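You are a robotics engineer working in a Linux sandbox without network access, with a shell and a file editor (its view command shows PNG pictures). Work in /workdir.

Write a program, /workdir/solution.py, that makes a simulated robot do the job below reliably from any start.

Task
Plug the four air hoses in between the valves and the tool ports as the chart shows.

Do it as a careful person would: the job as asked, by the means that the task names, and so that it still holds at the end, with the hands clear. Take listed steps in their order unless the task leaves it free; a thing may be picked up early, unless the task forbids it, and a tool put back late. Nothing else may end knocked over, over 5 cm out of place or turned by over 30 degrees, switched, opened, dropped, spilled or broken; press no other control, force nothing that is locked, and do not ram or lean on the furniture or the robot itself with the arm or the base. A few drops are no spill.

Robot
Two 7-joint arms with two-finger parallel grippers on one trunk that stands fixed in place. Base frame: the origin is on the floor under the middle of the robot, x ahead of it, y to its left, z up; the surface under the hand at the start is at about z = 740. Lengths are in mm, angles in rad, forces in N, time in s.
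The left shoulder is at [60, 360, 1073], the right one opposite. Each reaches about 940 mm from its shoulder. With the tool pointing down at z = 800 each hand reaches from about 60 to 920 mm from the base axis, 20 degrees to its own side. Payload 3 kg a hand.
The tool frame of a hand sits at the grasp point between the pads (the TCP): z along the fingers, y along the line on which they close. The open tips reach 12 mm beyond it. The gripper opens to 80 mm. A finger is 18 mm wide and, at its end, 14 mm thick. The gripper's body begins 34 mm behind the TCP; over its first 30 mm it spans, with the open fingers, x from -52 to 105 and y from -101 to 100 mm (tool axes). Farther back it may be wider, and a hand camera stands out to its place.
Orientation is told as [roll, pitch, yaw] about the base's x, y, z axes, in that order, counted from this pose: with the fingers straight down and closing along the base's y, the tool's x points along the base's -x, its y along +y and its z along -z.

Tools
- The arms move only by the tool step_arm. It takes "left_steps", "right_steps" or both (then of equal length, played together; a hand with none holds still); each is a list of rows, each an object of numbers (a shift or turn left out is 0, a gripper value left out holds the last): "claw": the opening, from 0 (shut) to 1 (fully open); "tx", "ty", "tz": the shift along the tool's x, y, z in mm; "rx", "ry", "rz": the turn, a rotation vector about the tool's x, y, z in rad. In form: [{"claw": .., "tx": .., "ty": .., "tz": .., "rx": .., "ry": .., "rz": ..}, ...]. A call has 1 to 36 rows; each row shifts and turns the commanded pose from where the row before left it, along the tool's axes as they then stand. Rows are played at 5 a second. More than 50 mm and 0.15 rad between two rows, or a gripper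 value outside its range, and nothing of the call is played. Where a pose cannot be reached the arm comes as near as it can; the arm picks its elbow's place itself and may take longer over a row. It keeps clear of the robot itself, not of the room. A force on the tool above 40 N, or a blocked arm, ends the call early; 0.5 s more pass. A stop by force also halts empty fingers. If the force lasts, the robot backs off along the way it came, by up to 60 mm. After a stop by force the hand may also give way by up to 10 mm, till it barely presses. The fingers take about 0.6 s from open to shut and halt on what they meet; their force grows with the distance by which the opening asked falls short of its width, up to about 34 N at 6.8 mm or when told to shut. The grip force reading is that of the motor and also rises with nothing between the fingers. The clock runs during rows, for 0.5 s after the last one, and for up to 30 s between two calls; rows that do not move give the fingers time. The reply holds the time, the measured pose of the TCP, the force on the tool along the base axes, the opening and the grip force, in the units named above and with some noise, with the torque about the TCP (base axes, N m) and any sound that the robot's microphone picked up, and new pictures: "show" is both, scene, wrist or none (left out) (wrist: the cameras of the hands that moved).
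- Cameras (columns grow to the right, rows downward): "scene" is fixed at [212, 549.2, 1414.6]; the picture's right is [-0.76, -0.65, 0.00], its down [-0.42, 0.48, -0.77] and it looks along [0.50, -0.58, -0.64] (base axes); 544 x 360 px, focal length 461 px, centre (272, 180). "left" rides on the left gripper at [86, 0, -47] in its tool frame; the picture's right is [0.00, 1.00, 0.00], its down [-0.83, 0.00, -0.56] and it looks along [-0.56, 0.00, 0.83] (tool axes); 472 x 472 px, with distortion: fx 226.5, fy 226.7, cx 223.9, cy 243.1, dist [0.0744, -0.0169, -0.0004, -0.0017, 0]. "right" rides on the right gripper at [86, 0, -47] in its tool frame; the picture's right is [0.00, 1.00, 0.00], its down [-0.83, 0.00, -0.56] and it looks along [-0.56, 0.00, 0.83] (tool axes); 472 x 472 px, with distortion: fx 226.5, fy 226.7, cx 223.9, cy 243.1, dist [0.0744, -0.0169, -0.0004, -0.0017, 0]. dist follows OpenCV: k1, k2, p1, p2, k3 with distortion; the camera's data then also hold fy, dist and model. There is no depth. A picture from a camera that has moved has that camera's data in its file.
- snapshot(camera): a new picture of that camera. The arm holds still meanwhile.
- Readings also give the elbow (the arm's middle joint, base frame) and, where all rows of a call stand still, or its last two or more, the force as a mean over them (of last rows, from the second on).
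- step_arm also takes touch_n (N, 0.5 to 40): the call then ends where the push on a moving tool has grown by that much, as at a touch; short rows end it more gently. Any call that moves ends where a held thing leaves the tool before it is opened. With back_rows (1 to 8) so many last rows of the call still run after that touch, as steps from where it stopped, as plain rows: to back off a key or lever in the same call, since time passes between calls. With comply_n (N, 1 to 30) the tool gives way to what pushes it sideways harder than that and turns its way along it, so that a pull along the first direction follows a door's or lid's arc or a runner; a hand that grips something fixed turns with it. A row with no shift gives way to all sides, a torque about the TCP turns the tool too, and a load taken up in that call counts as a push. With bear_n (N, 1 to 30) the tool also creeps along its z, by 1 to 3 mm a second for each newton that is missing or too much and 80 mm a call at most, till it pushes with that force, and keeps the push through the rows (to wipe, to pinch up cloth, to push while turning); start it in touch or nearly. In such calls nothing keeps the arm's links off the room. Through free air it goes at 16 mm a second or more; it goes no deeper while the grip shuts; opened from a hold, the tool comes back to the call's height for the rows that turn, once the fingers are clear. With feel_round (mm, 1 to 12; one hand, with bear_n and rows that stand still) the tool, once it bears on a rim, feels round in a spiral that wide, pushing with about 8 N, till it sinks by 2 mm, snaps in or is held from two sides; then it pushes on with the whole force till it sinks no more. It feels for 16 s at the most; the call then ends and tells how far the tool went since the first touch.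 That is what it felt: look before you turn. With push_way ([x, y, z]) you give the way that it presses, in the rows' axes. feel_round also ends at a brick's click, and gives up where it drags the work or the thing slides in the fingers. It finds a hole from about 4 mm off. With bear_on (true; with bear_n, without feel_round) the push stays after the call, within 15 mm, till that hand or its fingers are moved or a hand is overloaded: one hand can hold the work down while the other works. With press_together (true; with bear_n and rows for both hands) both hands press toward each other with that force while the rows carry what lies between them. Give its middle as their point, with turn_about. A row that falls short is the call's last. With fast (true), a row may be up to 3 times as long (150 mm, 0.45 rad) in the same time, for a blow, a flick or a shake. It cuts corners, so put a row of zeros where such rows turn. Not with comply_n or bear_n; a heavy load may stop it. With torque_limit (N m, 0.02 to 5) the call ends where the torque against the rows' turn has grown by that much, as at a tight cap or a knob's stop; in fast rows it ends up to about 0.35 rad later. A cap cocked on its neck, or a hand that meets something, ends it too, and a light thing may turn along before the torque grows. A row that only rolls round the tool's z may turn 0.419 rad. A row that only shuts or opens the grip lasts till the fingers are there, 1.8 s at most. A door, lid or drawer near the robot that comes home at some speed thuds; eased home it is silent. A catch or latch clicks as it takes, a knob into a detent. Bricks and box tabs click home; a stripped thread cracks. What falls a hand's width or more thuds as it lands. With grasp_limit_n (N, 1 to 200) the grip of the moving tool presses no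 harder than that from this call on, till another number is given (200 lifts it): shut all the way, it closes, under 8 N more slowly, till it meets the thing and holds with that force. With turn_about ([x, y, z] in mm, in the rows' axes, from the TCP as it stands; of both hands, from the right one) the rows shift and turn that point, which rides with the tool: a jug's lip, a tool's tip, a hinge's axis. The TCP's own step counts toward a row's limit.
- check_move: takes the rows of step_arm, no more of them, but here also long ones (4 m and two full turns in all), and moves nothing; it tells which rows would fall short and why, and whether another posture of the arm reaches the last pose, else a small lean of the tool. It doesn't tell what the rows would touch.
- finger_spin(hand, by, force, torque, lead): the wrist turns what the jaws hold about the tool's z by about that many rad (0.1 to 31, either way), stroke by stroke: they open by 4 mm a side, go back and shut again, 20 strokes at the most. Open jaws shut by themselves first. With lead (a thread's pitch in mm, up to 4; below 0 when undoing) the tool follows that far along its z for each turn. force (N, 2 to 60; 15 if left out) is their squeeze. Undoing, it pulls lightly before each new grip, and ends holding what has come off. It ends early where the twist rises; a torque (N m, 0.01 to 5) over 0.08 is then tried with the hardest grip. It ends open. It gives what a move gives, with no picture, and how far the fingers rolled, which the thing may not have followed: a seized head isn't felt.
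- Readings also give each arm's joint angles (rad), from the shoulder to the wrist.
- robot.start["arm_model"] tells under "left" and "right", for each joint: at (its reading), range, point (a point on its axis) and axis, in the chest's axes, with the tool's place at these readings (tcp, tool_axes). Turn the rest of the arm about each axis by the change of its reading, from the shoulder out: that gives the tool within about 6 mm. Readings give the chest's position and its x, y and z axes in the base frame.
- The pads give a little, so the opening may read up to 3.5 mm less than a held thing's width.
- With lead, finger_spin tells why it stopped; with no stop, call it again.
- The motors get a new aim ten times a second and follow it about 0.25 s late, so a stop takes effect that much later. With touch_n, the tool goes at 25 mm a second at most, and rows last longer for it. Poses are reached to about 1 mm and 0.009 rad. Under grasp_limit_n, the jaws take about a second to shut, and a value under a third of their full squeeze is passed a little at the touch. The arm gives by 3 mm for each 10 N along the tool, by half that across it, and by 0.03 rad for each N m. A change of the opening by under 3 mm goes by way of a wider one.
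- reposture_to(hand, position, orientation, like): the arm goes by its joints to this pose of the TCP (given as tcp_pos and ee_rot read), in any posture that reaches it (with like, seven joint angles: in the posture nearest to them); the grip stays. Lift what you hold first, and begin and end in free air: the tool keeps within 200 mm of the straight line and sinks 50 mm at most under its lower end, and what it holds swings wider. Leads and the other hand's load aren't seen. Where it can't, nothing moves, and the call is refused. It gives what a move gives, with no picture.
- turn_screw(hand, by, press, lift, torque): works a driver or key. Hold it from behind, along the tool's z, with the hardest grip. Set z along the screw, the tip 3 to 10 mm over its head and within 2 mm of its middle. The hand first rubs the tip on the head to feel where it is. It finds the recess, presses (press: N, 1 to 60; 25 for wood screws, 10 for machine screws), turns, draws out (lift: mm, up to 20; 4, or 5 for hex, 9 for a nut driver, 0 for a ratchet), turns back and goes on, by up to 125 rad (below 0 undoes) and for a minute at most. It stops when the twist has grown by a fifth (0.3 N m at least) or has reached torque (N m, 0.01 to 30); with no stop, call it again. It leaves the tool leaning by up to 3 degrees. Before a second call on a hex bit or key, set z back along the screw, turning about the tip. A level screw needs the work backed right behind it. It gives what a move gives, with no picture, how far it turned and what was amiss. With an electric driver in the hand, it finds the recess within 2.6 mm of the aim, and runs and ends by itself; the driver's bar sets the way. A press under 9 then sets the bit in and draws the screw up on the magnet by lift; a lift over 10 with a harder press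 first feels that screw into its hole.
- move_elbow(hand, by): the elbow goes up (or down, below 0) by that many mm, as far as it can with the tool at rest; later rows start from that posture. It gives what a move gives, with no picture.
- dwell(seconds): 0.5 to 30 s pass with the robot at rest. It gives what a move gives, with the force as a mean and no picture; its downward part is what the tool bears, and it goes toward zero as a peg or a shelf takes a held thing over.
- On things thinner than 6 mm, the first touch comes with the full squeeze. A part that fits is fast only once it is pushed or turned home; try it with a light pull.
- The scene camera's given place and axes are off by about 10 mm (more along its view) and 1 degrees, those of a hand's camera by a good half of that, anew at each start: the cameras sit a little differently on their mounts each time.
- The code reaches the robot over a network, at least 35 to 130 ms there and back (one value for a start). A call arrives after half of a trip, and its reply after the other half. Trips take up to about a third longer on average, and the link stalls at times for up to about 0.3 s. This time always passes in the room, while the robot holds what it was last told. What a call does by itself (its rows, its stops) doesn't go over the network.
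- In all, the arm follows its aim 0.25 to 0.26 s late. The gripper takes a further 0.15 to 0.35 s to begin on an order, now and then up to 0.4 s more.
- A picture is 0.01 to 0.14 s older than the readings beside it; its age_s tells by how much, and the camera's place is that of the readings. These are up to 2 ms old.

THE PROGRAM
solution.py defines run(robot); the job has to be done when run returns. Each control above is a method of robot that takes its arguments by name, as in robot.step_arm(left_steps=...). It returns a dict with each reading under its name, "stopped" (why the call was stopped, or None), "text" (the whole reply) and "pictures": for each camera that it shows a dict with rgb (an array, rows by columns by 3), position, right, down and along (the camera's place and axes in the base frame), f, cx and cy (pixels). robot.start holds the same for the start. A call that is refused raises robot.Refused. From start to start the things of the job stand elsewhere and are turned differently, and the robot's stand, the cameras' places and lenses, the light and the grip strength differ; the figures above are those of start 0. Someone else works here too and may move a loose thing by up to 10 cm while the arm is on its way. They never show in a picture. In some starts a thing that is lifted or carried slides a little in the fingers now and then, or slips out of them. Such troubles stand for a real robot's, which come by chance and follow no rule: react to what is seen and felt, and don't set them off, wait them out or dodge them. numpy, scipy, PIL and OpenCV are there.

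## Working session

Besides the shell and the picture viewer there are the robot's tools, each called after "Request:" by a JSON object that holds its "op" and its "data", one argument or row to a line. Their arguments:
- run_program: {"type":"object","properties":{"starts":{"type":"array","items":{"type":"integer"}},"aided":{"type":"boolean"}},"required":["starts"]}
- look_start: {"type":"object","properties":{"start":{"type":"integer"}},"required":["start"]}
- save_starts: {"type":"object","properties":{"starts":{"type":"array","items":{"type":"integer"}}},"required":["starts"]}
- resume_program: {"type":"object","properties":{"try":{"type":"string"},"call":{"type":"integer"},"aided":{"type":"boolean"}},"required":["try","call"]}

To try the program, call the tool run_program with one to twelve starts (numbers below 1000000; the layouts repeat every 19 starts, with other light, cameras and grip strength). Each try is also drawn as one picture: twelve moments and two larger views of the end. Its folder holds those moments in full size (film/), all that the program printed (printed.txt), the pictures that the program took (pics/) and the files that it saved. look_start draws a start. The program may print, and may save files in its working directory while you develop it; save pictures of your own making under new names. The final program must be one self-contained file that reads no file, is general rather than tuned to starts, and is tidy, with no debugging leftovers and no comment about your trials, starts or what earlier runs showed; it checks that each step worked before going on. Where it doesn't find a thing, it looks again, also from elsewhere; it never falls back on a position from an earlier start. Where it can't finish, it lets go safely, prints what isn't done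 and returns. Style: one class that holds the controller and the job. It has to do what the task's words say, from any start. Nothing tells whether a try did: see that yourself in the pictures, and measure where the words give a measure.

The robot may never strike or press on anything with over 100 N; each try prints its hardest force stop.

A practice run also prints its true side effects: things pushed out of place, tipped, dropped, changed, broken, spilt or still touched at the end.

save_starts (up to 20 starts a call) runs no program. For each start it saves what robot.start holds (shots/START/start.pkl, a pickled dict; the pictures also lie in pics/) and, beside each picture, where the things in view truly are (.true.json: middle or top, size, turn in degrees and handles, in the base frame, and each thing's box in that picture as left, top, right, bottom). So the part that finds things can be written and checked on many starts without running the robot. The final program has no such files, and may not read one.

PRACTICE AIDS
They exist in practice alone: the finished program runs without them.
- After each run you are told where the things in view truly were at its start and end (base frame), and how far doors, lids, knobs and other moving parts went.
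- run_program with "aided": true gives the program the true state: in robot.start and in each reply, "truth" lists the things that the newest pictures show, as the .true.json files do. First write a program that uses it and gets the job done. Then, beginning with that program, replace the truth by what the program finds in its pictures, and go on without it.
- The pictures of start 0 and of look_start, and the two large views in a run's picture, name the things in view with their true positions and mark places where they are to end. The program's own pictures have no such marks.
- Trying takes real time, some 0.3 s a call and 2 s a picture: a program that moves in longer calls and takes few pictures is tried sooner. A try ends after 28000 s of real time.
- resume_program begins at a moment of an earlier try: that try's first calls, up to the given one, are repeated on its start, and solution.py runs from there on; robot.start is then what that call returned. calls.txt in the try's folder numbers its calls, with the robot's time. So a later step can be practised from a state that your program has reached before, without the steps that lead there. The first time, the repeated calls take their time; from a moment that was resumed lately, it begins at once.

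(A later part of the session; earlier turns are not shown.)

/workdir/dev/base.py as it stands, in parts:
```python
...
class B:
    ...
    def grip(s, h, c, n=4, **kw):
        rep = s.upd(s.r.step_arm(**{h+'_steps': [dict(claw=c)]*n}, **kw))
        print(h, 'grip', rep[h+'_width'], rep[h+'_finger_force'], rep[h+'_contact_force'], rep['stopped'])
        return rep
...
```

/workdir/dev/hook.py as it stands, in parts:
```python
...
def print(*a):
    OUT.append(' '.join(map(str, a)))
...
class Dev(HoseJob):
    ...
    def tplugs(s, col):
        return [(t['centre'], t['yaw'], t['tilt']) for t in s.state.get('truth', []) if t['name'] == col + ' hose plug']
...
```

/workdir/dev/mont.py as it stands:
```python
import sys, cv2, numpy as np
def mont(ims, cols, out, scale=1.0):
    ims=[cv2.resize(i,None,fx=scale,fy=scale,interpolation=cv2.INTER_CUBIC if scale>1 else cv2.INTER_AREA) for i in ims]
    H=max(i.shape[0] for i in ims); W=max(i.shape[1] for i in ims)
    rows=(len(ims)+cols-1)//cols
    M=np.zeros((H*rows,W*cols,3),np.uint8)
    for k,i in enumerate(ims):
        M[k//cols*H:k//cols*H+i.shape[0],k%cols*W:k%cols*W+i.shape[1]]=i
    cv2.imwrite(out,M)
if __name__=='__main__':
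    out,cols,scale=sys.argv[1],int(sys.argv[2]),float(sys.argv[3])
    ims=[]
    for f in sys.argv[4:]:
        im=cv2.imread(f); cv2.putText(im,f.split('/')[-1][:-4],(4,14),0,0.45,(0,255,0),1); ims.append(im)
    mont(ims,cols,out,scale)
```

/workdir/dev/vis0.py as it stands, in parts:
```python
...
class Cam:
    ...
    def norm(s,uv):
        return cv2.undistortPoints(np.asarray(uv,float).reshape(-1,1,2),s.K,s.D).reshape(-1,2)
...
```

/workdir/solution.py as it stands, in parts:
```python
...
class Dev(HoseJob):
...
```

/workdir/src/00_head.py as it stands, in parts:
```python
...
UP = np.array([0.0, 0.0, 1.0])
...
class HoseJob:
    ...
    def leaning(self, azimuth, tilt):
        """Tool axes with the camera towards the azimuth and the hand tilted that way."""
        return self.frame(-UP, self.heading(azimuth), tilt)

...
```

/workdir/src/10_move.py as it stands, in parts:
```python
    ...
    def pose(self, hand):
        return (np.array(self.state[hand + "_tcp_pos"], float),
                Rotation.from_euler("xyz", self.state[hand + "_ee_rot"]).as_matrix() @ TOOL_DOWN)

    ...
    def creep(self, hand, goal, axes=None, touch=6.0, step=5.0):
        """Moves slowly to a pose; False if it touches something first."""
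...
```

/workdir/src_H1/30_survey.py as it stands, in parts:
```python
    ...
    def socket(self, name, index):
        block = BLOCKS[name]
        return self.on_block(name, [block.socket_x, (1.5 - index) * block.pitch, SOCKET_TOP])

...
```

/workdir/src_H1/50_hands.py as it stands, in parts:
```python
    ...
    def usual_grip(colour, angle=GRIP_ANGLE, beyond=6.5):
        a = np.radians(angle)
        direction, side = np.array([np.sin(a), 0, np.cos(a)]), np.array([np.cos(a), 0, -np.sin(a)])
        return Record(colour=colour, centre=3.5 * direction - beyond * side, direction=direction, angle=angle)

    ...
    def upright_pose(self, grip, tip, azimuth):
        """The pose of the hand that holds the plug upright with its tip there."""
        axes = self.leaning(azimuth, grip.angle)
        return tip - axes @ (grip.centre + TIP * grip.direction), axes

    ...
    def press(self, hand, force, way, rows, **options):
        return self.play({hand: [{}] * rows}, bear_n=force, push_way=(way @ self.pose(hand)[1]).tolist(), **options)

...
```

```bash
cd /workdir; cat dev/x2.py dev/x3.py dev/hook.py dev/mk.sh dev/rs.sh dev/o.sh
```

```text
    def scan(s, hand):
        V, F = super().scan(hand)
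        s.say('scan', hand, f'#{V[0].index}', {c: [(p.centre[:2].round().tolist(), round(s.bearing(p.direction)), round(float(p.score), 2)) for p in P] for c, P in F.items()})
        return V, F
    def drag(s, hand, plug, goal, bearing, lift):
        s.say('drag', plug.colour, plug.centre, '->', goal, bearing, lift); return super().drag(hand, plug, goal, bearing, lift)
    def take(s, hand, o):
        s.say('take', hand, o.plug.colour, o.pose[0], 'az', round(s.azimuth(o.pose[1])), 'tilt', round(np.degrees(np.arccos(-o.pose[1][2, 2]))), 'w', o.width, 'angle', o.angle, 'behind', o.behind, 'cost', round(o.cost, 1))
        return super().take(hand, o)
    def hanging_end(s, holder):
        p = super().hanging_end(holder); s.say('hanging', f'#{[v.index for v in p.views]}', p.centre + 13.5 * p.direction, round(s.bearing(p.direction) + 90 + 180) % 360 - 180, round(np.degrees(np.arccos(-p.direction[2]))), round(p.score, 2), s.tplugs(p.colour)); return p
    def both(s, tag):
        s.tag = tag
        for h in s.grip: s.held_plug(h, s.grip[h])
        s.tag = ''
    def carry(s, colour):
        s.both('handover'); f = super().carry(colour); p = s.plan
        s.say('carried', f, p.keys, [g[1] for g in p.goals.values()], 'out', p.out, 'gap', round(p.gap), 'cost', round(p.cost, 1)); s.both('above'); return f
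    def plug_in(s, hand, key, az):
        s.say('plug_in', hand, key, az); s.scene(); super().plug_in(hand, key, az); s.say('SEATED', key)
    def recover(s):
        s.say('RECOVER', {h: s.state[h + '_width'] for h in HANDS}); s.scene()
        s.troubles = getattr(s, 'troubles', 0) + 1
        if s.troubles > LIMIT: raise RuntimeError('too many')
        super().recover()
    def advance(s, colour):
        s.check(f'{colour} held {list(s.grip)} seated {len(s.seated)}'); super().advance(colour)


def run(robot):
    s = Dev(robot)
    try:
        (s.work if RESUME else s.run)(); s.say('END')
    except Exception:
        print(traceback.format_exc()[-300:])
    s.scene(); s.dump(); open('out.txt', 'w').write('\n'.join(OUT) + '\n')
    builtins.print('seated', len(s.seated), [l[:90] for l in OUT if l.startswith(('Trying', 'Could', 'real')) or 'Error' in l])

def run(robot):
    s = Dev(robot); h = 'right'
    def watch(tag, n=8):
        P = []
        for i in range(n):
            s.state.update(robot.snapshot(camera=h)); time.sleep(0.05)
            s.log.append(dict(name=tag, tag=tag, cam=h, pic=s.state['pictures'][h], st={k: x for k, x in s.state.items() if k not in ('pictures', 'arm_model')}))
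            P.append(min(s.tplugs('blue'), key=lambda t: t[0][2])[0])
        s.say(tag, np.mean(P, 0), 'ptp', np.ptp(P, axis=0))
    try:
        p, axes = s.pose(h); goal = s.on_block("port", [-10, SIDE[h] * 345, 400]); final = s.leaning(270, 0)
        s.glide(h, [(p + 20 * UP, axes), (np.r_[goal[0], p[1], goal[2]], s.leaning(s.azimuth(axes), -15))]); watch('lifted')
        s.glide(h, [(goal, final)]); watch('there')
        for k in range(4):
            robot.dwell(seconds=6); watch('later')
        s.move({h: [(goal + [0, 60, 0], final), (goal, final)]}, step=15); watch('kicked')
        for k in range(3):
            robot.dwell(seconds=6); watch('later')
        s.move({h: [(goal + [60, 0, 0], final), (goal, final)]}, step=15); watch('kicked')
        s.glide(h, [(goal - 220 * UP, final)]); watch('down', 5); s.glide(h, [(goal, final)]); watch('up')
    except Exception:
        print(traceback.format_exc()[-300:])
    s.dump(); builtins.print('\n'.join(OUT))


import pickle, time, traceback
np.set_printoptions(precision=1, suppress=True, linewidth=200)


import builtins
OUT = []
def print(*a):
    OUT.append(' '.join(map(str, a)))
RESUME = None
LIMIT = 7
KEEP = ('posture', 'mount', 'table', 'blocks', 'seated', 'free_end', 'loose', 'side', 'chart', 'grip')


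class Counter:
    def __init__(s, robot): s.robot, s.n, s.start, s.Refused = robot, 0, robot.start, robot.Refused
    def __getattr__(s, name):
        def call(**k):
            s.n += 1
            s.last = {'text': 'refused'}; s.last = getattr(s.robot, name)(**k)
            return s.last
        return call


class Dev(HoseJob):
    def check(s, name):
        st = {k: getattr(s, k) for k in KEEP}
        st['free_end'] = {c: Record(**{k: v for k, v in vars(p).items() if k != 'views'}) for c, p in s.free_end.items()}
        s.marks[s.robot.n] = pickle.dumps(st); s.say('==', name, 'call', s.robot.n)
    def __init__(s, robot):
        super().__init__(Counter(robot)); s.marks = {}
        if RESUME:
            import base64, zlib
            s.robot.n = RESUME[0]; vars(s).update(pickle.loads(zlib.decompress(base64.b64decode(RESUME[1]))))
        s.log = []; s.tag = ''; s.t0 = time.time(); s.checks = 0; s.calls = 0
    def say(s, *a): print(f'[{s.state["clock"]:.0f}]', *a)
    def tplugs(s, col):
        return [(t['centre'], t['yaw'], t['tilt']) for t in s.state.get('truth', []) if t['name'] == col + ' hose plug']
    def snap(s, hand):
        v = super().snap(hand)
        import inspect
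        s.log.append(dict(name=inspect.stack()[1].function + '/' + inspect.stack()[2].function, tag=s.tag, cam=hand, pic=s.state['pictures'][hand], st={k: x for k, x in s.state.items() if k not in ('pictures', 'arm_model')}, seated=dict(s.seated)))
        v.index = len(s.log) - 1
        return v
    def reachable(s, ways):
        ok = super().reachable(ways); s.checks += 1
        if not ok: s.say('      unreachable', __import__('re').sub(r'row (\d+)(, \d+)*', r'row \1', s.robot.last['text'].replace(' hand would fall short', '').replace('\n', ' '))[:260], 'of', max(map(len, s.rows(ways, 40, 0.14).values())))
        return ok
    def play(s, rows, **o):
        s.calls += 1; hand = list(rows)[0]
        try: r = super().play(rows, **o)
        except Trouble:
            s.say('SLIP', {h: (s.pose(h)[0], s.state[h + '_width'], s.state[h + '_contact_force']) for h in rows}, s.state['stopped'], s.state.get('heard')); raise
        if o.get('bear_n', 0) > 2 or (r['stopped'] and o.get('touch_n', 9) > 3) or r.get('heard'):
            s.say('   ', hand, {k: v for k, v in o.items() if k != 'push_way'}, s.pose(hand)[0], 'F', r[hand + '_contact_force'], r.get('heard') or '', (r['stopped'] or '')[30:110])
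        return r
    def held_plug(s, hand, grip):
        g = super().held_plug(hand, grip); p, R = s.pose(hand); s.log[-1]['grip'] = vars(grip)
        T = s.tplugs(grip.colour); msg = ''
        if T:
            c, yaw, tilt = min(T, key=lambda t: np.linalg.norm(t[0] - p)); msg = f'true mid {(np.array(c) - p) @ R} tilt {tilt}'
        s.say('   held', f'#{len(s.log)-1} w={s.state[hand + "_width"]} prior mid', grip.centre + 13.5 * grip.direction, round(grip.angle), 'fit', g.centre + 13.5 * g.direction, round(g.angle), f's={g.score:.2f}', msg)
        return g
    def scene(s):
        s.state.update(s.robot.snapshot(camera='scene'))
    def dump(s):
        pickle.dump(dict(log=s.log, marks=s.marks, mount=s.mount, blocks=s.blocks, table=s.table), open('log.pkl', 'wb'))
        print('real', round(time.time() - s.t0), 'calls', s.calls, 'checks', s.checks, 'views', len(s.log))
#!/bin/bash
cd /workdir; cat src/*.py dev/hook.py "$@" > solution.py; python -c "import ast;ast.parse(open('solution.py').read())"
#!/bin/bash
# rs.sh RUN CALL [extra]: build solution.py resuming with the program state at that checkpoint
cd /workdir; dev/mk.sh dev/x2.py $3
python - "$1" "$2" <<'F'
import sys,pickle,base64,zlib
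m=pickle.load(open(f'runs/{sys.argv[1]}/log.pkl','rb'))['marks']; n=int(sys.argv[2])
s=open('solution.py').read().replace('RESUME = None',f'RESUME = ({n}, {base64.b64encode(zlib.compress(m[n])).decode()!r})')
open('solution.py','w').write(s)
F
#!/bin/bash
# o.sh RUN FROM TO : digest of out.txt between robot times
awk -v a=${2:-0} -v b=${3:-99999} '{ if (match($0,/^\[[0-9]+\]/)) t=substr($0,2,RLENGTH-2)+0; if (t>=a && t<=b) print }' /workdir/runs/$1/out.txt | grep -vE "${4:-zzzz}" | sed 's/prior mid \[[^]]*\] [0-9]* //; s/; the commanded.*//; s/it sank and bears again.*/sank/; s/the force on the tool changed by as much as was asked/touch/; s/\.0\b//g; s/  */ /g' | cut -c1-170
```

Request:
{"op": "resume_program", "data": {
  "try": "runs/027_start4",
  "call": 130,
  "aided": true
}}

```text
start 4: the program ran to its end; ended at 225 s after 114 calls; force stops 0; side effects: ah blue b is still touched; picture: runs/028_start4/film.png
truly, at the start (base frame, mm): blue air hose middle [716.0, -236.0, 762.0]; blue hose plug middle [597.0, -261.0, 748.0], turned -63.0 degrees; blue hose plug middle [622.0, -311.0, 748.0], turned -63.0 degrees; red air hose middle [703.0, 208.0, 744.0]; red hose plug middle [581.0, 233.0, 748.0], turned -89.0 degrees; red hose plug middle [583.0, 177.0, 748.0], turned -88.0 degrees; yellow air hose middle [785.0, 143.0, 746.0]; yellow hose plug middle [683.0, 208.0, 748.0], turned -115.0 degrees; yellow hose plug middle [659.0, 157.0, 748.0], turned -115.0 degrees; black air hose middle [829.0, -295.0, 744.0]; black hose plug middle [708.0, -268.0, 748.0], turned -89.0 degrees; black hose plug middle [708.0, -324.0, 748.0], turned -89.0 degrees
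truly, at the end (base frame, mm): blue air hose middle [677.0, -277.0, 1122.0]; blue hose plug middle [658.0, -311.0, 968.0], turned -42.0 degrees; blue hose plug middle [713.0, -404.0, 1125.0], turned 0.0 degrees; red air hose middle [703.0, 208.0, 744.0]; red hose plug middle [581.0, 233.0, 748.0], turned -89.0 degrees; red hose plug middle [583.0, 177.0, 748.0], turned -88.0 degrees; yellow air hose middle [785.0, 143.0, 746.0]; yellow hose plug middle [683.0, 208.0, 748.0], turned -115.0 degrees; yellow hose plug middle [659.0, 157.0, 748.0], turned -115.0 degrees; black air hose middle [829.0, -295.0, 744.0]; black hose plug middle [707.0, -268.0, 748.0], turned -89.0 degrees; black hose plug middle [708.0, -324.0, 748.0], turned -89.0 degrees
[147] lifted [ 772.1 -290.1  930.4] ptp [4. 2. 1.]
[153] there [ 659. -309.  970.] ptp [0. 0. 0.]
[153] later [ 659. -309.  970.] ptp [0. 0. 0.]
[153] later [ 659. -309.  970.] ptp [0. 0. 0.]
[153] later [ 659. -309.  970.] ptp [0. 0. 0.]
[153] later [ 659. -309.  970.] ptp [0. 0. 0.]
[186] kicked [ 659.5 -310.4  969.2] ptp [7. 7. 6.]
[186] later [ 660. -310.  969.] ptp [0. 0. 0.]
[186] later [ 660. -310.  969.] ptp [0. 0. 0.]
[186] later [ 660. -310.  969.] ptp [0. 0. 0.]
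[212] kicked [ 656.9 -309.8  968.8] ptp [15.  5.  2.]
[219] down [ 660. -311.  763.] ptp [0. 0. 0.]
[224] up [ 658. -311.  968.] ptp [0. 0. 0.]
real 122 calls 6 checks 0 views 101
```

```bash
cd /workdir; cat src/30_survey.py
```

```text
    # ------------------------------------------------------------------ the blocks and the chart

    def on_block(self, name, points, pose=None):
        pose = self.blocks[name] if pose is None else pose
        return Rotation.from_rotvec([0, 0, pose[3]]).apply(np.reshape(points, (-1, 3))).reshape(np.shape(points)) + pose[:3]

    @staticmethod
    def label_corners(name):
        block = BLOCKS[name]
        return np.array([[[sx * block.label[0] / 2, (1.5 - i) * block.pitch + sy * block.label[1] / 2, block.label_z]
                          for sx, sy in ((1, 1), (1, -1), (-1, -1), (-1, 1))] for i in range(4)])

    def socket(self, name, index):
        block = BLOCKS[name]
        return self.on_block(name, [block.socket_x, (1.5 - index) * block.pitch, SOCKET_TOP])

    def green_block(self, view):
        """The middle of the green block as this view shows it, or None."""
        mask = cv2.morphologyEx((self.colour_map(view, "green") > 0.5).astype(np.uint8), cv2.MORPH_CLOSE, np.ones((7, 7)))
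        for outline in sorted(cv2.findContours(mask, cv2.RETR_EXTERNAL, cv2.CHAIN_APPROX_NONE)[0], key=len, reverse=True)[:4]:
            points = self.on_plane(view, outline[:, 0], self.table + BLOCK_TOP)
            middle, size, _ = cv2.minAreaRect(points[:, :2].astype(np.float32))
            if 200 < max(size) < 420 and 50 < min(size) < 170 and np.hypot(*middle) < 1100:
                return np.array([*middle, self.table + BLOCK_TOP])
        return None

    def match_block(self, view, name, around):
        """The rough pose of a block, from its row of labels in a view from above."""
        block, step = BLOCKS[name], 2.0
        x, y = np.meshgrid(np.arange(-18, 19, step), np.arange(-160, 161, step), indexing="ij")
        beside = np.min([abs(y - (1.5 - i) * block.pitch) for i in range(4)], 0)
        outside = np.maximum(abs(x) - block.label[0] / 2, beside - block.label[1] / 2)
        template = np.where(outside < 0, 0.8, 0.15 if name == "port" else np.where(outside < 5, 0.0, 0.7)).astype(np.float32)
        u, v = np.meshgrid(np.arange(-230, 231, step), np.arange(-330, 331, step), indexing="ij")
        grid = np.stack([u, v, np.full_like(u, block.label_z)], -1)
        best = (0.0, None)
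        for yaw in np.radians(np.arange(-50, 51, 2.0)):
            frame = np.array([around[0], around[1], self.table, yaw])
            flat = self.sample(self.colour_map(view, "white"), self.project(view, self.on_block(name, grid, frame)), 0.7)
            _, score, _, (col, row) = cv2.minMaxLoc(cv2.matchTemplate(flat, template, cv2.TM_CCOEFF_NORMED))
            if score > best[0]:
                best = (score, np.r_[self.on_block(name, [u[row, col] + 18, v[row, col] + 160, 0], frame), yaw])
        return best

    def white_quads(self, view):
        """The corners of all light four-sided patches, to a fraction of a pixel."""
        light, found = self.colour_map(view, "white"), []
        for level in np.arange(0.35, 1.4, 0.1):
            for outline in cv2.findContours((light > level).astype(np.uint8), cv2.RETR_CCOMP, cv2.CHAIN_APPROX_NONE)[0]:
                area = -cv2.contourArea(outline, True)
                if not 250 < area < 12000:
                    continue
                hull = cv2.convexHull(outline)
                quad = cv2.approxPolyDP(hull, 0.025 * cv2.arcLength(hull, True), True)[:, 0].astype(np.float32)
                if (len(quad) == 4 and min(area, cv2.contourArea(quad)) > 0.9 * cv2.contourArea(hull)
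                        and quad.min() > 4 and quad.max() < len(light) - 5
                        and all(np.linalg.norm(quad.mean(0) - other.mean(0)) > 6 for other in found)):
                    found.append(quad)
        return [self.sharpen_quad(view, self.sharpen_quad(view, quad)) for quad in found]

    def sharpen_quad(self, view, quad):
        lines, across = [], np.arange(-2.5, 2.51, 0.25)
        for a, b in zip(quad, np.roll(quad, -1, 0)):
            normal = self.unit([b[1] - a[1], a[0] - b[0]])
            normal *= np.sign(normal @ (a - quad.mean(0)))
            along = a + np.linspace(0.15, 0.85, 12)[:, None] * (b - a)
            values = self.sample(self.colour_map(view, "white"), along[:, None] + across[:, None] * normal)
            fall = np.maximum(values[:, :-1] - values[:, 1:], 0) ** 2 + 1e-12
            edge = self.undistort(view, along + (fall @ (across[:-1] + 0.125) / fall.sum(1))[:, None] * normal)
            normal = np.linalg.svd(edge - edge.mean(0))[2][1]
            lines.append([*normal, -normal @ edge.mean(0)])
        corners = np.cross(np.roll(lines, 1, 0), lines)
        return self.project(view, view.p + corners / corners[:, 2:] @ view.axes.T)

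    def adjust(self, views):
        """Fits the mounts of the hand cameras and the poses of the blocks to the corners of the labels."""
        quads = [self.white_quads(view) for view in views]

        def apply(x):
            self.mount = {"left": x[:6], "right": x[6:12]}
            self.blocks = {"valve": x[[12, 13, 14, 15]], "port": x[[16, 17, 14, 18]]}
            for view in views:
                self.remount(view, self.mount[view.camera])
            return np.concatenate([self.on_block(name, self.label_corners(name)) for name in BLOCKS])

        def errors(x):
            labels = apply(x)
            return np.concatenate([(self.project(view, labels[index]) - quad).ravel() for view, index, quad in pairs]
                                  + [0.3 * x[:12] / np.tile([6, 6, 6, 0.01, 0.01, 0.01], 2)])

        x = np.r_[self.mount["left"], self.mount["right"], self.blocks["valve"], self.blocks["port"][[0, 1, 3]]]
        for reach in (24.0, 8.0, 2.5):
            labels, pairs = apply(x), []
            for view, found in zip(views, quads):
                for (index, label), quad in itertools.product(enumerate(labels), found):
                    seen = self.on_plane(view, quad, label[0, 2])
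                    shift = seen.mean(0) - label.mean(0)
                    gaps = np.linalg.norm(label[:, None] + shift - seen, axis=2)
                    if np.linalg.norm(shift) < reach and gaps.min(1).max() < 1.5 + reach / 5:
                        pairs.append((view, index, quad[gaps.argmin(1)]))
            counts = [sum(view.camera == hand and index // 4 == block for view, index, _ in pairs)
                      for hand in HANDS for block in (0, 1)]
            if min(counts) < 4:
                return False
            fit = least_squares(errors, x, loss="soft_l1", f_scale=0.4, x_scale="jac")
            x = fit.x
        apply(x)
        self.table = x[14]
        return np.median(abs(fit.fun)) < 0.6

    def label_pictures(self, views, name):
        """For each label of a block its upright picture, from the view that shows it largest."""
        pictures = []
        for corners in self.on_block(name, self.label_corners(name)):
            down, right = np.meshgrid(np.linspace(0.06, 0.94, 36), np.linspace(0.03, 0.97, 96 if name == "port" else 36), indexing="ij")
            grid = corners[0] + right[..., None] * (corners[1] - corners[0]) + down[..., None] * (corners[3] - corners[0])
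            layers = [self.sample(self.colour_map(view, "grey"), self.project(view, grid)) for view in views]
            pictures.append(np.median([(layer - layer.mean()) / (layer.std() + 1e-6) for layer in layers], 0).astype(np.float32))
        return pictures

    def chart_bars(self, view, colour):
        """The two ends, in reading order, of each straight level bar of that colour."""
        reading, bars = np.cross(view.axes[:, 2], UP), []
        count, parts = cv2.connectedComponents((self.colour_map(view, colour) > 0.4).astype(np.uint8))
        for part in np.flatnonzero(np.bincount(parts.ravel())[1:] > 80) + 1:
            points = self.undistort(view, np.argwhere(parts == part)[:, ::-1])
            axes = np.linalg.svd(points - points.mean(0), full_matrices=False)[2]
            along, across = axes @ (points - points.mean(0)).T
            if along.std() > 10 * across.std():
                ends = points.mean(0) + np.percentile(along, [0.5, 99.5])[:, None] * axes[0]
                bars.append(ends[np.argsort(ends @ (reading @ view.axes)[:2])])
        return bars

    def chart_cells(self, view):
        """For each colour the upright pictures of the number and the word at the ends of its bar."""
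        def cell(transform, left, right, row, half, width):
            grid = np.stack(np.meshgrid(np.linspace(left, right, width), np.linspace(row - half, row + half, 40)), -1)
            flat = cv2.perspectiveTransform(grid, transform)
            return self.project(view, view.p + np.dstack([flat, np.ones(flat.shape[:2])]) @ view.axes.T)

        best = (0.5, None, None)
        for bars in itertools.product(*(self.chart_bars(view, colour) for colour in COLOURS[:3])):
            order = np.argsort([-bar.mean(0) @ view.axes[2, :2] for bar in bars])
            ends = np.concatenate([bars[i] for i in order])
            for black in range(4):
                rows = [row for row in range(4) if row != black]
                model = np.array([[end, row] for row in rows for end in (0.0, 1.0)])
                transform = cv2.findHomography(model, ends)[0]
                if transform is None:
                    continue
                misfit = abs(cv2.perspectiveTransform(model[None], transform)[0] - ends).max() * view.lens[0, 0]
                dark = self.sample(self.colour_map(view, "grey"), cell(transform, 0.05, 0.95, black, 0.2, 40), 1.0)
                score = 1 - np.percentile(dark.min(0), 90) / np.percentile(dark, 90) - 0.05 * misfit
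                if score > best[0]:
                    best = (score, transform, dict(zip([COLOURS[i] for i in order] + ["black"], rows + [black])))
        _, transform, rows = best
        if transform is None:
            return None
        grey = self.colour_map(view, "grey")
        return {"valve": [self.sample(grey, cell(transform, -0.28, -0.04, rows[colour], 0.38, 40)) for colour in COLOURS],
                "port": [self.sample(grey, cell(transform, 0.98, 1.76, rows[colour], 0.45, 110)) for colour in COLOURS]}

    @staticmethod
    def digit_likeness(label, cell):
        """How well two digits match once both are scaled to the same box."""
        shapes = []
        for picture in (label, cell):
            ink = picture < (np.percentile(picture, 3) + np.percentile(picture, 75)) / 2
            count, _, boxes, middles = cv2.connectedComponentsWithStats(ink.astype(np.uint8))
            if count < 2:
                return 0.0
            off_centre = np.linalg.norm(middles[1:] - np.array(picture.shape[::-1]) / 2, axis=1)
            x, y, width, height, _ = boxes[1 + np.argmax(boxes[1:, 4] / (3 + off_centre))]
            shapes.append(cv2.GaussianBlur(cv2.resize(picture[y:y + height, x:x + width], (16, 24)), (0, 0), 1.2).ravel())
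        return np.corrcoef(shapes)[0, 1]

    @staticmethod
    def word_likeness(label, cell):
        """How well the word on a label matches that in a cell of the chart, whatever its size."""
        return max(cv2.matchTemplate(cell, cv2.resize(label[5:-5, 3:-3], (width, height), interpolation=cv2.INTER_AREA),
                                     cv2.TM_CCOEFF_NORMED).max() for width in range(70, 104, 2) for height in range(18, 34, 2))

    def read_chart(self, view, labels):
        """For each colour its valve and its port, or None if this view leaves doubt."""
        cells = self.chart_cells(view)
        if cells is None:
            return None
        chart = {colour: {} for colour in COLOURS}
        for name, likeness in (("valve", self.digit_likeness), ("port", self.word_likeness)):
            scores = np.array([[likeness(label, cell) for label in labels[name]] for cell in cells[name]])
            ranking = sorted((scores[range(4), choice].sum(), choice) for choice in itertools.permutations(range(4)))
            if ranking[-1][0] < 2.2 or ranking[-1][0] - ranking[-2][0] < 0.2:
                return None
            for colour, index in zip(COLOURS, ranking[-1][1]):
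                chart[colour][name] = index
        return chart

    def find_green_block(self):
        for camera, picture in self.robot.start["pictures"].items():
            middle = self.green_block(self.make_view(camera, picture))
            if middle is not None:
                return middle
        for hand, y in itertools.product(HANDS, (50, 300)):
            for view in self.look(hand, np.array([730.0, SIDE[hand] * y, self.table]), [(180, -10, 380)], 1):
                middle = self.green_block(view)
                if middle is not None:
                    return middle
        raise Trouble("the tool ports were not found")

    def survey(self):
        """Finds the blocks and the true places of the hand cameras, and reads the chart."""
        target, views = self.find_green_block() + [-40, 0, 6], []
        for further in (0, 35, -25):
            for hand in HANDS:
                turn = SIDE[hand] * (1 + further / 150)
                views += self.look(hand, target, [(180, -5, 300 + further), (180 + 35 * turn, 0, 280 + further),
                                                  (180 - 65 * turn, 0, 270 + further), (180, 25, 270 + further)], 4)
            for name in BLOCKS:
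                self.blocks[name] = max((self.match_block(view, name, target) for view in views[::4]), key=lambda fit: fit[0])[1]
            if self.adjust(views):
                break
            self.blocks = {}
        else:
            raise Trouble("the blocks were not found")
        labels = {name: self.label_pictures(views, name) for name in BLOCKS}
        for hand, y, turn, distance in (("right", 0, 0, 430), ("left", 120, 0, 400), ("right", -120, 0, 400),
                                        ("left", 300, -15, 430), ("right", -300, 15, 430), ("left", 0, -25, 340)):
            for view in self.look(hand, self.on_block("port", [300, y, 130]), [(180 + turn, 35, distance)], 1):
                self.chart = self.read_chart(view, labels)
                if self.chart:
                    return
        raise Trouble("the chart could not be read")
```

```bash
cd /workdir
for r in 026_start0 027_start1 027_start2 027_start3 027_start4; do echo $r $(grep -c SEATED runs/$r/out.txt) snaps $(grep -c snap runs/$r/out.txt); done; grep -n "plug_in left ('valve', 3)" runs/027_start4/out.txt; grep -A16 "plug_in left ('valve', 3)" runs/027_start4/out.txt | cut -c1-200; grep -h "held #" runs/027_start[1-4]/out.txt | sed 's/prior mid//; s/  */ /g' | cut -c1-130 | awk 'NR%3==0' | head -40
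```

```text
026_start0 8 snaps 10
027_start1 8 snaps 8
027_start2 8 snaps 8
027_start3 8 snaps 8
027_start4 8 snaps 7
86:[620] plug_in left ('valve', 3) 160.0
[620] plug_in left ('valve', 3) 160.0
[621]    held #66 w=14.9 prior mid [ 8.3  0.  16.2] 48 fit [ 8.4  1.2 16.5] 50 s=0.35 true mid [ 7.5 -0.2 16.4] tilt 4
[634]     left {'bear_n': 5, 'feel_round': 5} [ 647.8 -138.8  819.5] F [0.3, 0.0, 0.4]  it sank and bears again, or is held from two sides; the commanded pose is now th
[636]     left {'bear_n': 27} [ 648.9 -139.5  816.8] F [-3.1, 5.9, 26.9]  
[638]     left {'bear_n': 4} [ 647.7 -138.9  818.4] F [-3.3, 1.7, -5.0]  
[645] SEATED ('valve', 3)
[645] == yellow held [] seated 4 call 464
[653] scan left #67 {'yellow': [([670.0, 152.0], 156, 0.73), ([694.0, 203.0], 156, 0.68)], 'red': [([595.0, 178.0], 183, 0.82), ([594.0, 234.0], 182, 0.8)]}
[653] drag yellow [693.9 202.5 749. ] -> [610.4 280.6 748. ] 160.0 25.0
[653] take left yellow [733.6 184.9 754.3] az 156 tilt 0 w 26.0 angle 90 behind 40 cost 4.2
[681] scan left #70 {'yellow': [([598.0, 164.0], 184, 0.8), ([613.0, 286.0], 156, 0.65)], 'red': [([521.0, 300.0], 165, 0.76), ([529.0, 333.0], 173, 0.75)]}
[681] drag yellow [613.2 285.7 750.1] -> [610.3 220.6 748. ] 160.0 25.0
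[681] take left yellow [616.3 284.3 755.2] az 156 tilt 1 w 36.0 angle 90 behind 0 cost 6.3
[712] scan left #73 {'yellow': [([587.0, 163.0], 165, 0.81), ([603.0, 219.0], 163, 0.75)], 'red': [([524.0, 308.0], 165, 0.77), ([529.0, 333.0], 178, 0.76)]}
[712] take left yellow [606.6 217.7 754.9] az 163 tilt 44 w 36.0 angle 48.0 behind 0.0 cost 1.7
[728] == yellow held ['left'] seated 4 call 538
[749] hanging #[76, 77, 78] [679.8 202.7 963.6] 167 23 0.54 [([715.0, 300.0, 1124.0], 178.0, 50), ([679.0, 201.0, 964.0], -144.0, 22)]
[229] held #29 w=14.7 [ 7.7 0. 16.8] 48 fit [ 8. 1.5 15.6] 47 s=0.33 true mid [ 7.8 0.4 16. ] tilt 1
[265] held #32 w=14.7 [ 7.7 0. 16.8] 48 fit [ 7.8 1.2 16.1] 48 s=0.37 true mid [ 7.9 -0.1 17.2] tilt 1
[425] held #49 w=14.6 [ 8.3 0. 16.2] 48 fit [ 8.2 1.4 15.9] 45 s=0.30 true mid [ 8. 0.3 16.9] tilt 0
[462] held #52 w=15.0 [ 8.3 0. 16.2] 48 fit [ 9. -1.3 15.6] 49 s=0.34 true mid [ 9.4 -0.6 16.3] tilt 1
[659] held #74 w=14.9 [ 7.7 0. 16.8] 48 fit [ 6.2 -1.2 16.5] 51 s=0.41 true mid [ 7.3 -0. 15.3] tilt 3
[692] held #77 w=14.6 [ 8.3 0. 16.2] 48 fit [ 6.1 0.5 20.4] 48 s=0.41 true mid [ 6.4 0.2 20.9] tilt 0
[859] held #94 w=14.7 [ 7.7 0. 16.8] 48 fit [ 4.6 -1.7 15.9] 47 s=0.28 true mid [ 5.3 -0.2 15.1] tilt 1
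[891] held #97 w=14.6 [ 8.3 0. 16.2] 48 fit [ 9.4 -0.3 15.1] 47 s=0.35 true mid [ 8.7 -0.4 17. ] tilt 0
[200] held #25 w=15.0 [ 7.7 0. 16.8] 48 fit [ 4.5 1.3 16.1] 44 s=0.29 true mid [ 7. 0.1 15.4] tilt 3
[236] held #28 w=15.0 [ 7.7 0. 16.8] 48 fit [ 0.3 0.5 19.3] 41 s=0.30 true mid [ 6.9 0.2 14.8] tilt 3
[412] held #45 w=14.8 [ 7.7 0. 16.8] 48 fit [ 3.6 1.1 18.5] 46 s=0.27 true mid [ 7. 0. 16.9] tilt 2
[445] held #48 w=15.1 [ 8.3 0. 16.2] 48 fit [ 7.5 1. 17.5] 50 s=0.40 true mid [ 8.4 -0.3 17. ] tilt 0
[618] held #65 w=14.9 [ 7.7 0. 16.8] 48 fit [ 9.9 1.2 16.3] 54 s=0.37 true mid [ 8.2 0.3 16.2] tilt 2
[658] held #68 w=14.8 [ 8.3 0. 16.2] 48 fit [10. -1.4 15.6] 46 s=0.43 true mid [10.3 0.3 15.5] tilt 0
[763] held #78 w=14.7 [ 7.7 0. 16.8] 48 fit [ 6.7 0.5 15.5] 48 s=0.31 true mid [ 6.9 -0.2 15.8] tilt 1
[795] held #81 w=15.3 [ 8.3 0. 16.2] 48 fit [ 5.9 0.6 16.5] 48 s=0.41 true mid [ 7.4 0.1 15.9] tilt 1
[1303] held #137 w=14.5 [ 7.7 0. 16.8] 48 fit [ 4.1 1.2 17.7] 46 s=0.29 true mid [ 7.6 0.1 16. ] tilt 3
[1314] held #140 w=14.6 [ 8.3 0. 16.2] 48 fit [ 6.9 -0.5 24.2] 48 s=0.37 true mid [ 8.6 -0.4 22.2] tilt 0
[1365] held #143 w=14.5 [ 7.7 0. 16.8] 48 fit [ 0.1 1.1 18.4] 29 s=0.30 true mid [ 7.9 0.2 15.9] tilt 3
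[1376] held #146 w=14.8 [ 8.3 0. 16.2] 48 fit [ 9.4 -0.3 20.4] 51 s=0.41 true mid [ 9.4 -0.1 20.5] tilt 5
[1526] held #159 w=14.7 [ 7.7 0. 16.8] 48 fit [ 5.8 0.2 16. ] 50 s=0.35 true mid [ 6.5 0.3 15.8] tilt 48
[1542] held #162 w=14.5 [ 8.3 0. 16.2] 48 fit [ 4.2 -1.1 18.2] 48 s=0.30 true mid [ 5.8 0.1 17.5] tilt 1
[1655] held #172 w=14.7 [ 7.7 0. 16.8] 48 fit [ 6.7 -1.2 16.8] 48 s=0.32 true mid [ 7.7 -0.1 15.4] tilt 49
[1670] held #175 w=14.9 [ 8.3 0. 16.2] 48 fit [ 9. 0.2 14.5] 42 s=0.38 true mid [ 7.8 0.5 16.7] tilt 1
[1866] held #192 w=14.8 [ 7.7 0. 16.8] 48 fit [ 7.8 -1.4 16.8] 47 s=0.34 true mid [ 7.7 0.5 16.6] tilt 49
[1879] held #195 w=15.1 [ 8.3 0. 16.2] 48 fit [ 8.5 -0. 17.6] 46 s=0.43 true mid [ 8.9 0.3 18.2] tilt 0
[334] held #39 w=14.9 [ 7.7 0. 16.8] 48 fit [ 7.9 0.9 15.5] 49 s=0.39 true mid [ 8.8 0.4 15.3] tilt 53
[400] held #46 w=15.0 [ 8.3 0. 16.2] 48 fit [ 0.4 0.7 22.8] 45 s=0.37 true mid [ 3.8 0.2 19.5] tilt 20
[415] held #49 w=15.2 [ 8.3 0. 16.2] 48 fit [ 3.8 1.6 17.9] 46 s=0.34 true mid [ 4.3 -0.4 17.9] tilt 0
[575] held #62 w=15.0 [ 8.3 0. 16.2] 48 fit [ 5.4 1. 18.2] 45 s=0.30 true mid [ 6.9 0. 17.4] tilt 20
[590] held #65 w=15.0 [ 7.7 0. 16.8] 48 fit [10. 1.4 14.3] 51 s=0.31 true mid [ 7.3 0.2 15.8] tilt 4
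[765] held #81 w=15.4 [ 8.3 0. 16.2] 48 fit [ 6.7 0.9 16.6] 46 s=0.36 true mid [ 9.4 -0.5 14.6] tilt 22
[780] held #84 w=15.4 [ 7.7 0. 16.8] 48 fit [ 6.2 1.2 16.4] 51 s=0.44 true mid [ 6.5 0.3 15.6] tilt 3
[969] held #101 w=15.2 [ 8.3 0. 16.2] 48 fit [ 7.8 0.8 18.4] 46 s=0.37 true mid [10.1 -0.4 17.6] tilt 20
[983] held #104 w=15.1 [ 7.7 0. 16.8] 48 fit [ 7.8 1.1 15.1] 46 s=0.31 true mid [ 6.6 -0.3 16.9] tilt 1
```

```bash
cd /workdir; cat dev/off.py dev/lv.py tmp/ed.py; sed -n 1,40p dev/ik.py
```

```text
import sys,pickle,glob,time,types,numpy as np,cv2
sys.path.insert(0,'/workdir/dev')
from mont import mont
np.set_printoptions(precision=2,suppress=True,linewidth=200)
src=''.join(open(f).read() for f in sorted(glob.glob('/workdir/src/*.py')))
open('/workdir/tmp/main.py','w').write(src); sys.path.insert(0,'/workdir/tmp')
from main import *
def job(k=0):
    S=pickle.load(open(f'/workdir/shots/{k%19}/start.pkl','rb'))
    return HoseJob(types.SimpleNamespace(start=S)),S
from base import rpy2R
def mk(j,l):
    v=j.make_view(l['cam'],l['pic']); h=l['cam']
    v.tool=(np.array(l['st'][h+'_tcp_pos']),rpy2R(l['st'][h+'_ee_rot'])); v.width=l['st'][h+'_width']; return v
def tplugs(truth,col):
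    out=[]
    for t in truth:
        if t['name']==col+' hose plug':
            a=np.radians(t['yaw']-90); e=np.radians(t['tilt'])
            d=np.array([np.cos(a)*np.sin(e),np.sin(a)*np.sin(e),-np.cos(e)])
            out.append((np.array(t['centre'])-13.5*d,d))
    return out
def draw(j,v,im,c,d,col=(0,255,0),sc=1):
    n=j.unit(np.cross(d,c-v.p))
    for s0,s1,r in ((-10.5,10.5,7.5),(10.5,23.5,8.6),(23.5,37.5,3.5)):
        P=j.project(v,np.array([c+s0*d+r*n,c+s1*d+r*n,c+s1*d-r*n,c+s0*d-r*n]))
        cv2.polylines(im,[np.round(((P+.5)*sc-.5)*8).astype(np.int32)],True,col,1,cv2.LINE_AA,3)
def cmp(p,T):
    if not T: return 'no truth'
    c,d=min(T,key=lambda t:np.linalg.norm(t[0]-p.centre))
    return f'{p.score:.2f} e={np.round(p.centre-c,1)} a={np.degrees(np.arccos(np.clip(d@p.direction,-1,1))):.0f}'
import sys,pickle; sys.path.insert(0,'/workdir/dev')
from mont import *
D=pickle.load(open(f'/workdir/runs/{sys.argv[1]}/log.pkl','rb')); L=D['log']
I=[int(a) for a in sys.argv[2:]]
if not I:
    for i,l in enumerate(L): print(i,l['name'],l['cam'],l['st']['clock'],l['tag'])
else:
    ims=[]
    for i in I:
        im=np.ascontiguousarray(L[i]['pic']['rgb'][::-1,::-1,::-1]); cv2.putText(im,str(i),(4,16),0,.6,(0,255,0),2); ims.append(im)
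    mont(ims,min(len(ims),4 if len(ims)>6 else 3),'/workdir/tmp/m.png',0.8 if len(ims)>3 else 1)
def rep(p,old,new):
    p='/workdir/'+p; s=open(p).read(); assert s.count(old)==1,(p,old,s.count(old)); open(p,'w').write(s.replace(old,new))
def method(p,name,new):
    """replace a whole method (with decorator) by new text"""
    import re
    p='/workdir/'+p; s=open(p).read()
    m=re.search(r'(    @staticmethod\n)?    def '+name+r'\(.*?(?=^    (?:def |@|# ---)|^\S|\Z)',s,re.S|re.M); assert m,name
    open(p,'w').write(s[:m.start()]+(new.strip('\n')+'\n\n' if new else '')+s[m.end():])
import sys; sys.path.insert(0,'/workdir/dev')
from base import *
S=pickle.load(open('/workdir/shots/0/start.pkl','rb'))
class Arm:
    def __init__(s,h):
        m=S['arm_model'][h]; s.at=np.array(m['at']); s.rng=np.array(m['range']); s.pt=np.array(m['point'])+[0,0,1073]; s.ax=np.array(m['axis']); s.ax/=np.linalg.norm(s.ax,axis=1)[:,None]
        s.tcp=np.array(m['tcp'])+[0,0,1073]; s.R=np.array(m['tool_axes']).T
    def fk(s,q):
        R=np.eye(3); t=np.zeros(3); P=[];A=[]
        Rs=Rot.from_rotvec(s.ax*(q-s.at)[:,None]).as_matrix()
        for i in range(7):
            P.append(R@s.pt[i]+t); A.append(R@s.ax[i]); t=t+R@(s.pt[i]-Rs[i]@s.pt[i]); R=R@Rs[i]
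        return R@s.tcp+t,R@s.R,np.array(P),np.array(A)
    def ik(s,p,R,q=None,n=150):
        q=s.at.copy() if q is None else q.copy(); lo,hi=s.rng.T.copy(); lo[3]=0.5
        for i in range(n):
            t,Q,P,A=s.fk(q); e=np.r_[(p-t)/300,Rot.from_matrix(R@Q.T).as_rotvec()]
            if np.linalg.norm(e)<1e-3: break
            J=np.vstack([np.cross(A,t-P).T/300,A.T]); w=np.ones(7)
            for _ in range(2):
                dq=w*((J*w).T@np.linalg.solve((J*w)@(J*w).T+1e-3*np.eye(6),e))
                w[((q<=lo+1e-6)&(dq<0))|((q>=hi-1e-6)&(dq>0))]=0
            q=np.clip(q+dq*min(1,0.2/abs(dq).max()),lo,hi)
        return q,np.linalg.norm(e)<3e-3
ARM={h:Arm(h) for h in ('left','right')}
if __name__=='__main__':
    socks=dict(V1=(652,40),V2=(652,-20),V3=(652,-80),V4=(652,-140),P1=(765,65),P2=(765,-11),P3=(765,-88),P4=(765,-164))
    for h,azs in (('left',range(70,221,15)),('right',range(290,139,-15))):
        print(h,' '.join(f'{a:10d}' for a in azs))
        for n,(x,y) in socks.items():
            out=[]
            for a in azs:
                q,ok=ARM[h].ik(np.array([x,y,813.]),frame([0,0,-1],az(a),48))
                out.append(f'{q[3]:4.1f},{q[5]:5.2f}' if ok else '    --    ')
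            print(n,'  ',' '.join(out))
```

```bash
cd /workdir; python dev/lv.py 027_start4 | grep -E "handover|above" | tr '\n' ';' | cut -c1-900; python dev/lv.py 027_start4 62 63 64 65 81 82
```

```text
39 held_plug/held_plug right 333.6 handover;40 held_plug/held_plug left 334.8 handover;45 held_plug/held_plug left 398.8 handover;46 held_plug/held_plug right 400.0 handover;47 held_plug/held_plug left 412.2 above;48 held_plug/held_plug right 413.4 above;61 held_plug/held_plug right 573.6 handover;62 held_plug/held_plug left 574.7 handover;63 held_plug/held_plug right 587.2 above;64 held_plug/held_plug left 588.4 above;80 held_plug/held_plug left 763.5 handover;81 held_plug/held_plug right 764.6 handover;82 held_plug/held_plug left 777.9 above;83 held_plug/held_plug right 779.0 above;100 held_plug/held_plug left 968.3 handover;101 held_plug/held_plug right 969.4 handover;102 held_plug/held_plug left 981.0 above;103 held_plug/held_plug right 982.1 above;
```

View /workdir/tmp/m.png

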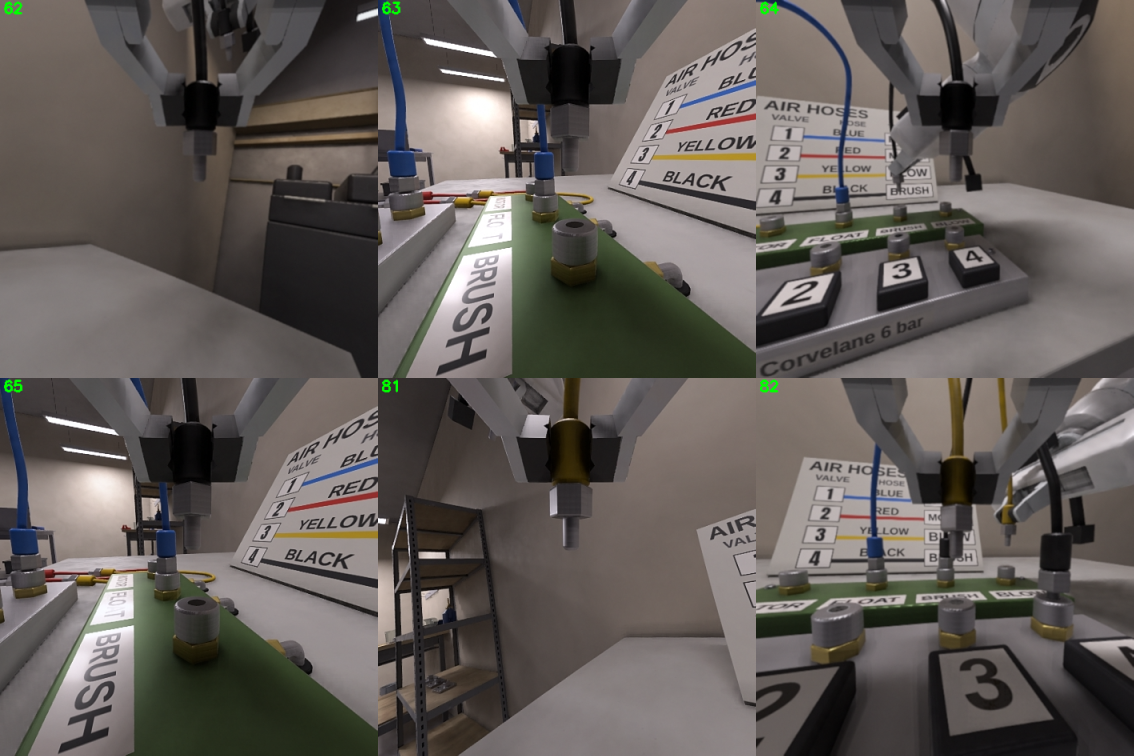

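```bash
cd /workdir; grep -nE "^ *4(4[0-9]|5[0-9]|6[0-4])\b" runs/027_start4/calls.txt | cut -c1-150; grep "==" runs/027_start4/out.txt | sed -n 8,16p
```

```text
440:440 599.6 s step_arm
441:441 601.3 s step_arm
442:442 602.7 s step_arm
443:443 605.1 s step_arm
444:444 607.9 s step_arm
445:445 608.7 s step_arm
446:446 608.7 s check_move
447:447 608.9 s check_move
448:448 613.5 s step_arm
449:449 616.2 s reposture_to
450:450 616.4 s check_move
451:451 616.4 s check_move
452:452 616.5 s check_move
453:453 619.9 s step_arm
454:454 620.0 s snapshot
455:455 620.9 s step_arm
456:456 621.0 s snapshot
457:457 622.9 s step_arm
458:458 633.8 s step_arm
459:459 636.0 s step_arm
460:460 637.7 s step_arm
461:461 639.1 s step_arm
462:462 641.3 s step_arm
463:463 644.1 s step_arm
464:464 644.9 s step_arm
[351] == blue held ['left'] seated 0 call 272
[398] == blue held ['left', 'right'] seated 0 call 305
[435] == blue held ['right'] seated 1 call 326
[480] == black held [] seated 2 call 345
[536] == black held ['right'] seated 2 call 398
[573] == black held ['right', 'left'] seated 2 call 423
[609] == black held ['left'] seated 3 call 445
[645] == yellow held [] seated 4 call 464
[728] == yellow held ['left'] seated 4 call 538
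```

```bash
cd /workdir; cat > dev/x3.py <<'F'

def run(robot):
    s = Dev(robot); h = 'left'; key = ('valve', 3); mouth = s.socket(*key); g = s.grip[h]; az = 160.0
    def tell(tag):
        s.state.update(robot.snapshot(camera=h)); p, R = s.pose(h)
        T = min(s.tplugs('black'), key=lambda t: np.linalg.norm(t[0] - p))
        builtins.print(tag, 'z', p[2].round(1), 'hand', np.degrees(np.arccos(-R[2, 2])).round(1), 'F', np.array(s.state[h + '_contact_force']) @ s.leaning(az, 0), 'My', round(np.array(s.state[h + '_moment']) @ R[:, 1], 3), 'plug', T[0][2], T[2], s.heard); s.heard = []
    play = s.play; s.heard = []
    def play2(rows, **o):
        r = play(rows, **o); s.heard += r.get('heard') or []; return r
    s.play = play2
    try:
        for off, how in ((0, 'comply'), (0, 'rock'), (5, 'rock'), (-5, 'rock'), (-10, 'rock'), (4, 'full')):
            gg = s.usual_grip('black', 48 + off)
            s.creep(h, *s.upright_pose(gg, mouth + 4 * UP, az), touch=4, step=4); tell(f'{off} {how} above')
            s.press(h, 5, -UP, 4, feel_round=5); tell(' felt')
            p, R = s.pose(h); down = (-UP @ R).tolist(); about = ((mouth - p) @ R).tolist()
            if how == 'comply':
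                s.play({h: [{}] * 12}, bear_n=6, comply_n=1, push_way=down); tell(' complied')
            elif how == 'rock':
                for a in (0.08, -0.08, -0.08, 0.08):
                    s.play({h: [{'ry': a / 4}] * 4 + [{}] * 2}, bear_n=5, push_way=(-UP @ s.pose(h)[1]).tolist(), turn_about=((mouth - s.pose(h)[0]) @ s.pose(h)[1]).tolist()); tell(f' rocked {a}')
            else:
                s.press(h, 27, -UP, 8); tell(' pressed')
                for a in (0.08, -0.08, -0.08, 0.08):
                    s.play({h: [{'ry': a / 4}] * 4 + [{}] * 2}, bear_n=22, push_way=(-UP @ s.pose(h)[1]).tolist(), turn_about=((mouth - s.pose(h)[0]) @ s.pose(h)[1]).tolist()); tell(f' rocked {a}')
                break
            if not s.creep(h, np.r_[s.pose(h)[0][:2], 840], touch=12):
                tell('stuck'); break
    except Exception:
        builtins.print(traceback.format_exc()[-300:])
F
dev/rs.sh 027_start4 445 dev/x3.py
```

```text
(no output)
```

Request:
{"op": "resume_program", "data": {
  "try": "runs/027_start4",
  "call": 456,
  "aided": true
}}

```text
start 4: the program ran to its end; ended at 637 s after 1 calls; force stops 1, the hardest at 40 N; side effects: none; picture: runs/029_start4/film.png
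truly, at the start (base frame, mm): blue air hose middle [716.0, -236.0, 762.0]; blue hose plug middle [597.0, -261.0, 748.0], turned -63.0 degrees; blue hose plug middle [622.0, -311.0, 748.0], turned -63.0 degrees; red air hose middle [703.0, 208.0, 744.0]; red hose plug middle [581.0, 233.0, 748.0], turned -89.0 degrees; red hose plug middle [583.0, 177.0, 748.0], turned -88.0 degrees; yellow air hose middle [785.0, 143.0, 746.0]; yellow hose plug middle [683.0, 208.0, 748.0], turned -115.0 degrees; yellow hose plug middle [659.0, 157.0, 748.0], turned -115.0 degrees; black air hose middle [829.0, -295.0, 744.0]; black hose plug middle [708.0, -268.0, 748.0], turned -89.0 degrees; black hose plug middle [708.0, -324.0, 748.0], turned -89.0 degrees
truly, at the end (base frame, mm): blue air hose middle [673.0, -164.0, 774.0]; blue hose plug middle [697.0, -48.0, 749.0], turned 177.0 degrees; blue hose plug middle [668.0, -45.0, 782.0], turned 155.0 degrees; red air hose middle [703.0, 208.0, 744.0]; yellow air hose middle [785.0, 143.0, 746.0]; black air hose middle [829.0, -295.0, 744.0]; black hose plug middle [707.0, -268.0, 748.0], turned -89.0 degrees; black hose plug middle [708.0, -324.0, 748.0], turned -89.0 degrees; hose chart middle [1046.0, 8.0, 873.0], turned -91.0 degrees
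lution.py", line 1262, in play
    try: r = super().play(rows, **o)
             ~~~~~~~~~~~~^^^^^^^^^^^
  File "solution.py", line 250, in play
    raise Trouble(f"the {self.grip.pop(hand).colour} plug slipped out of the {hand} hand")
<run_path>.Trouble: the black plug slipped out of the left hand
```

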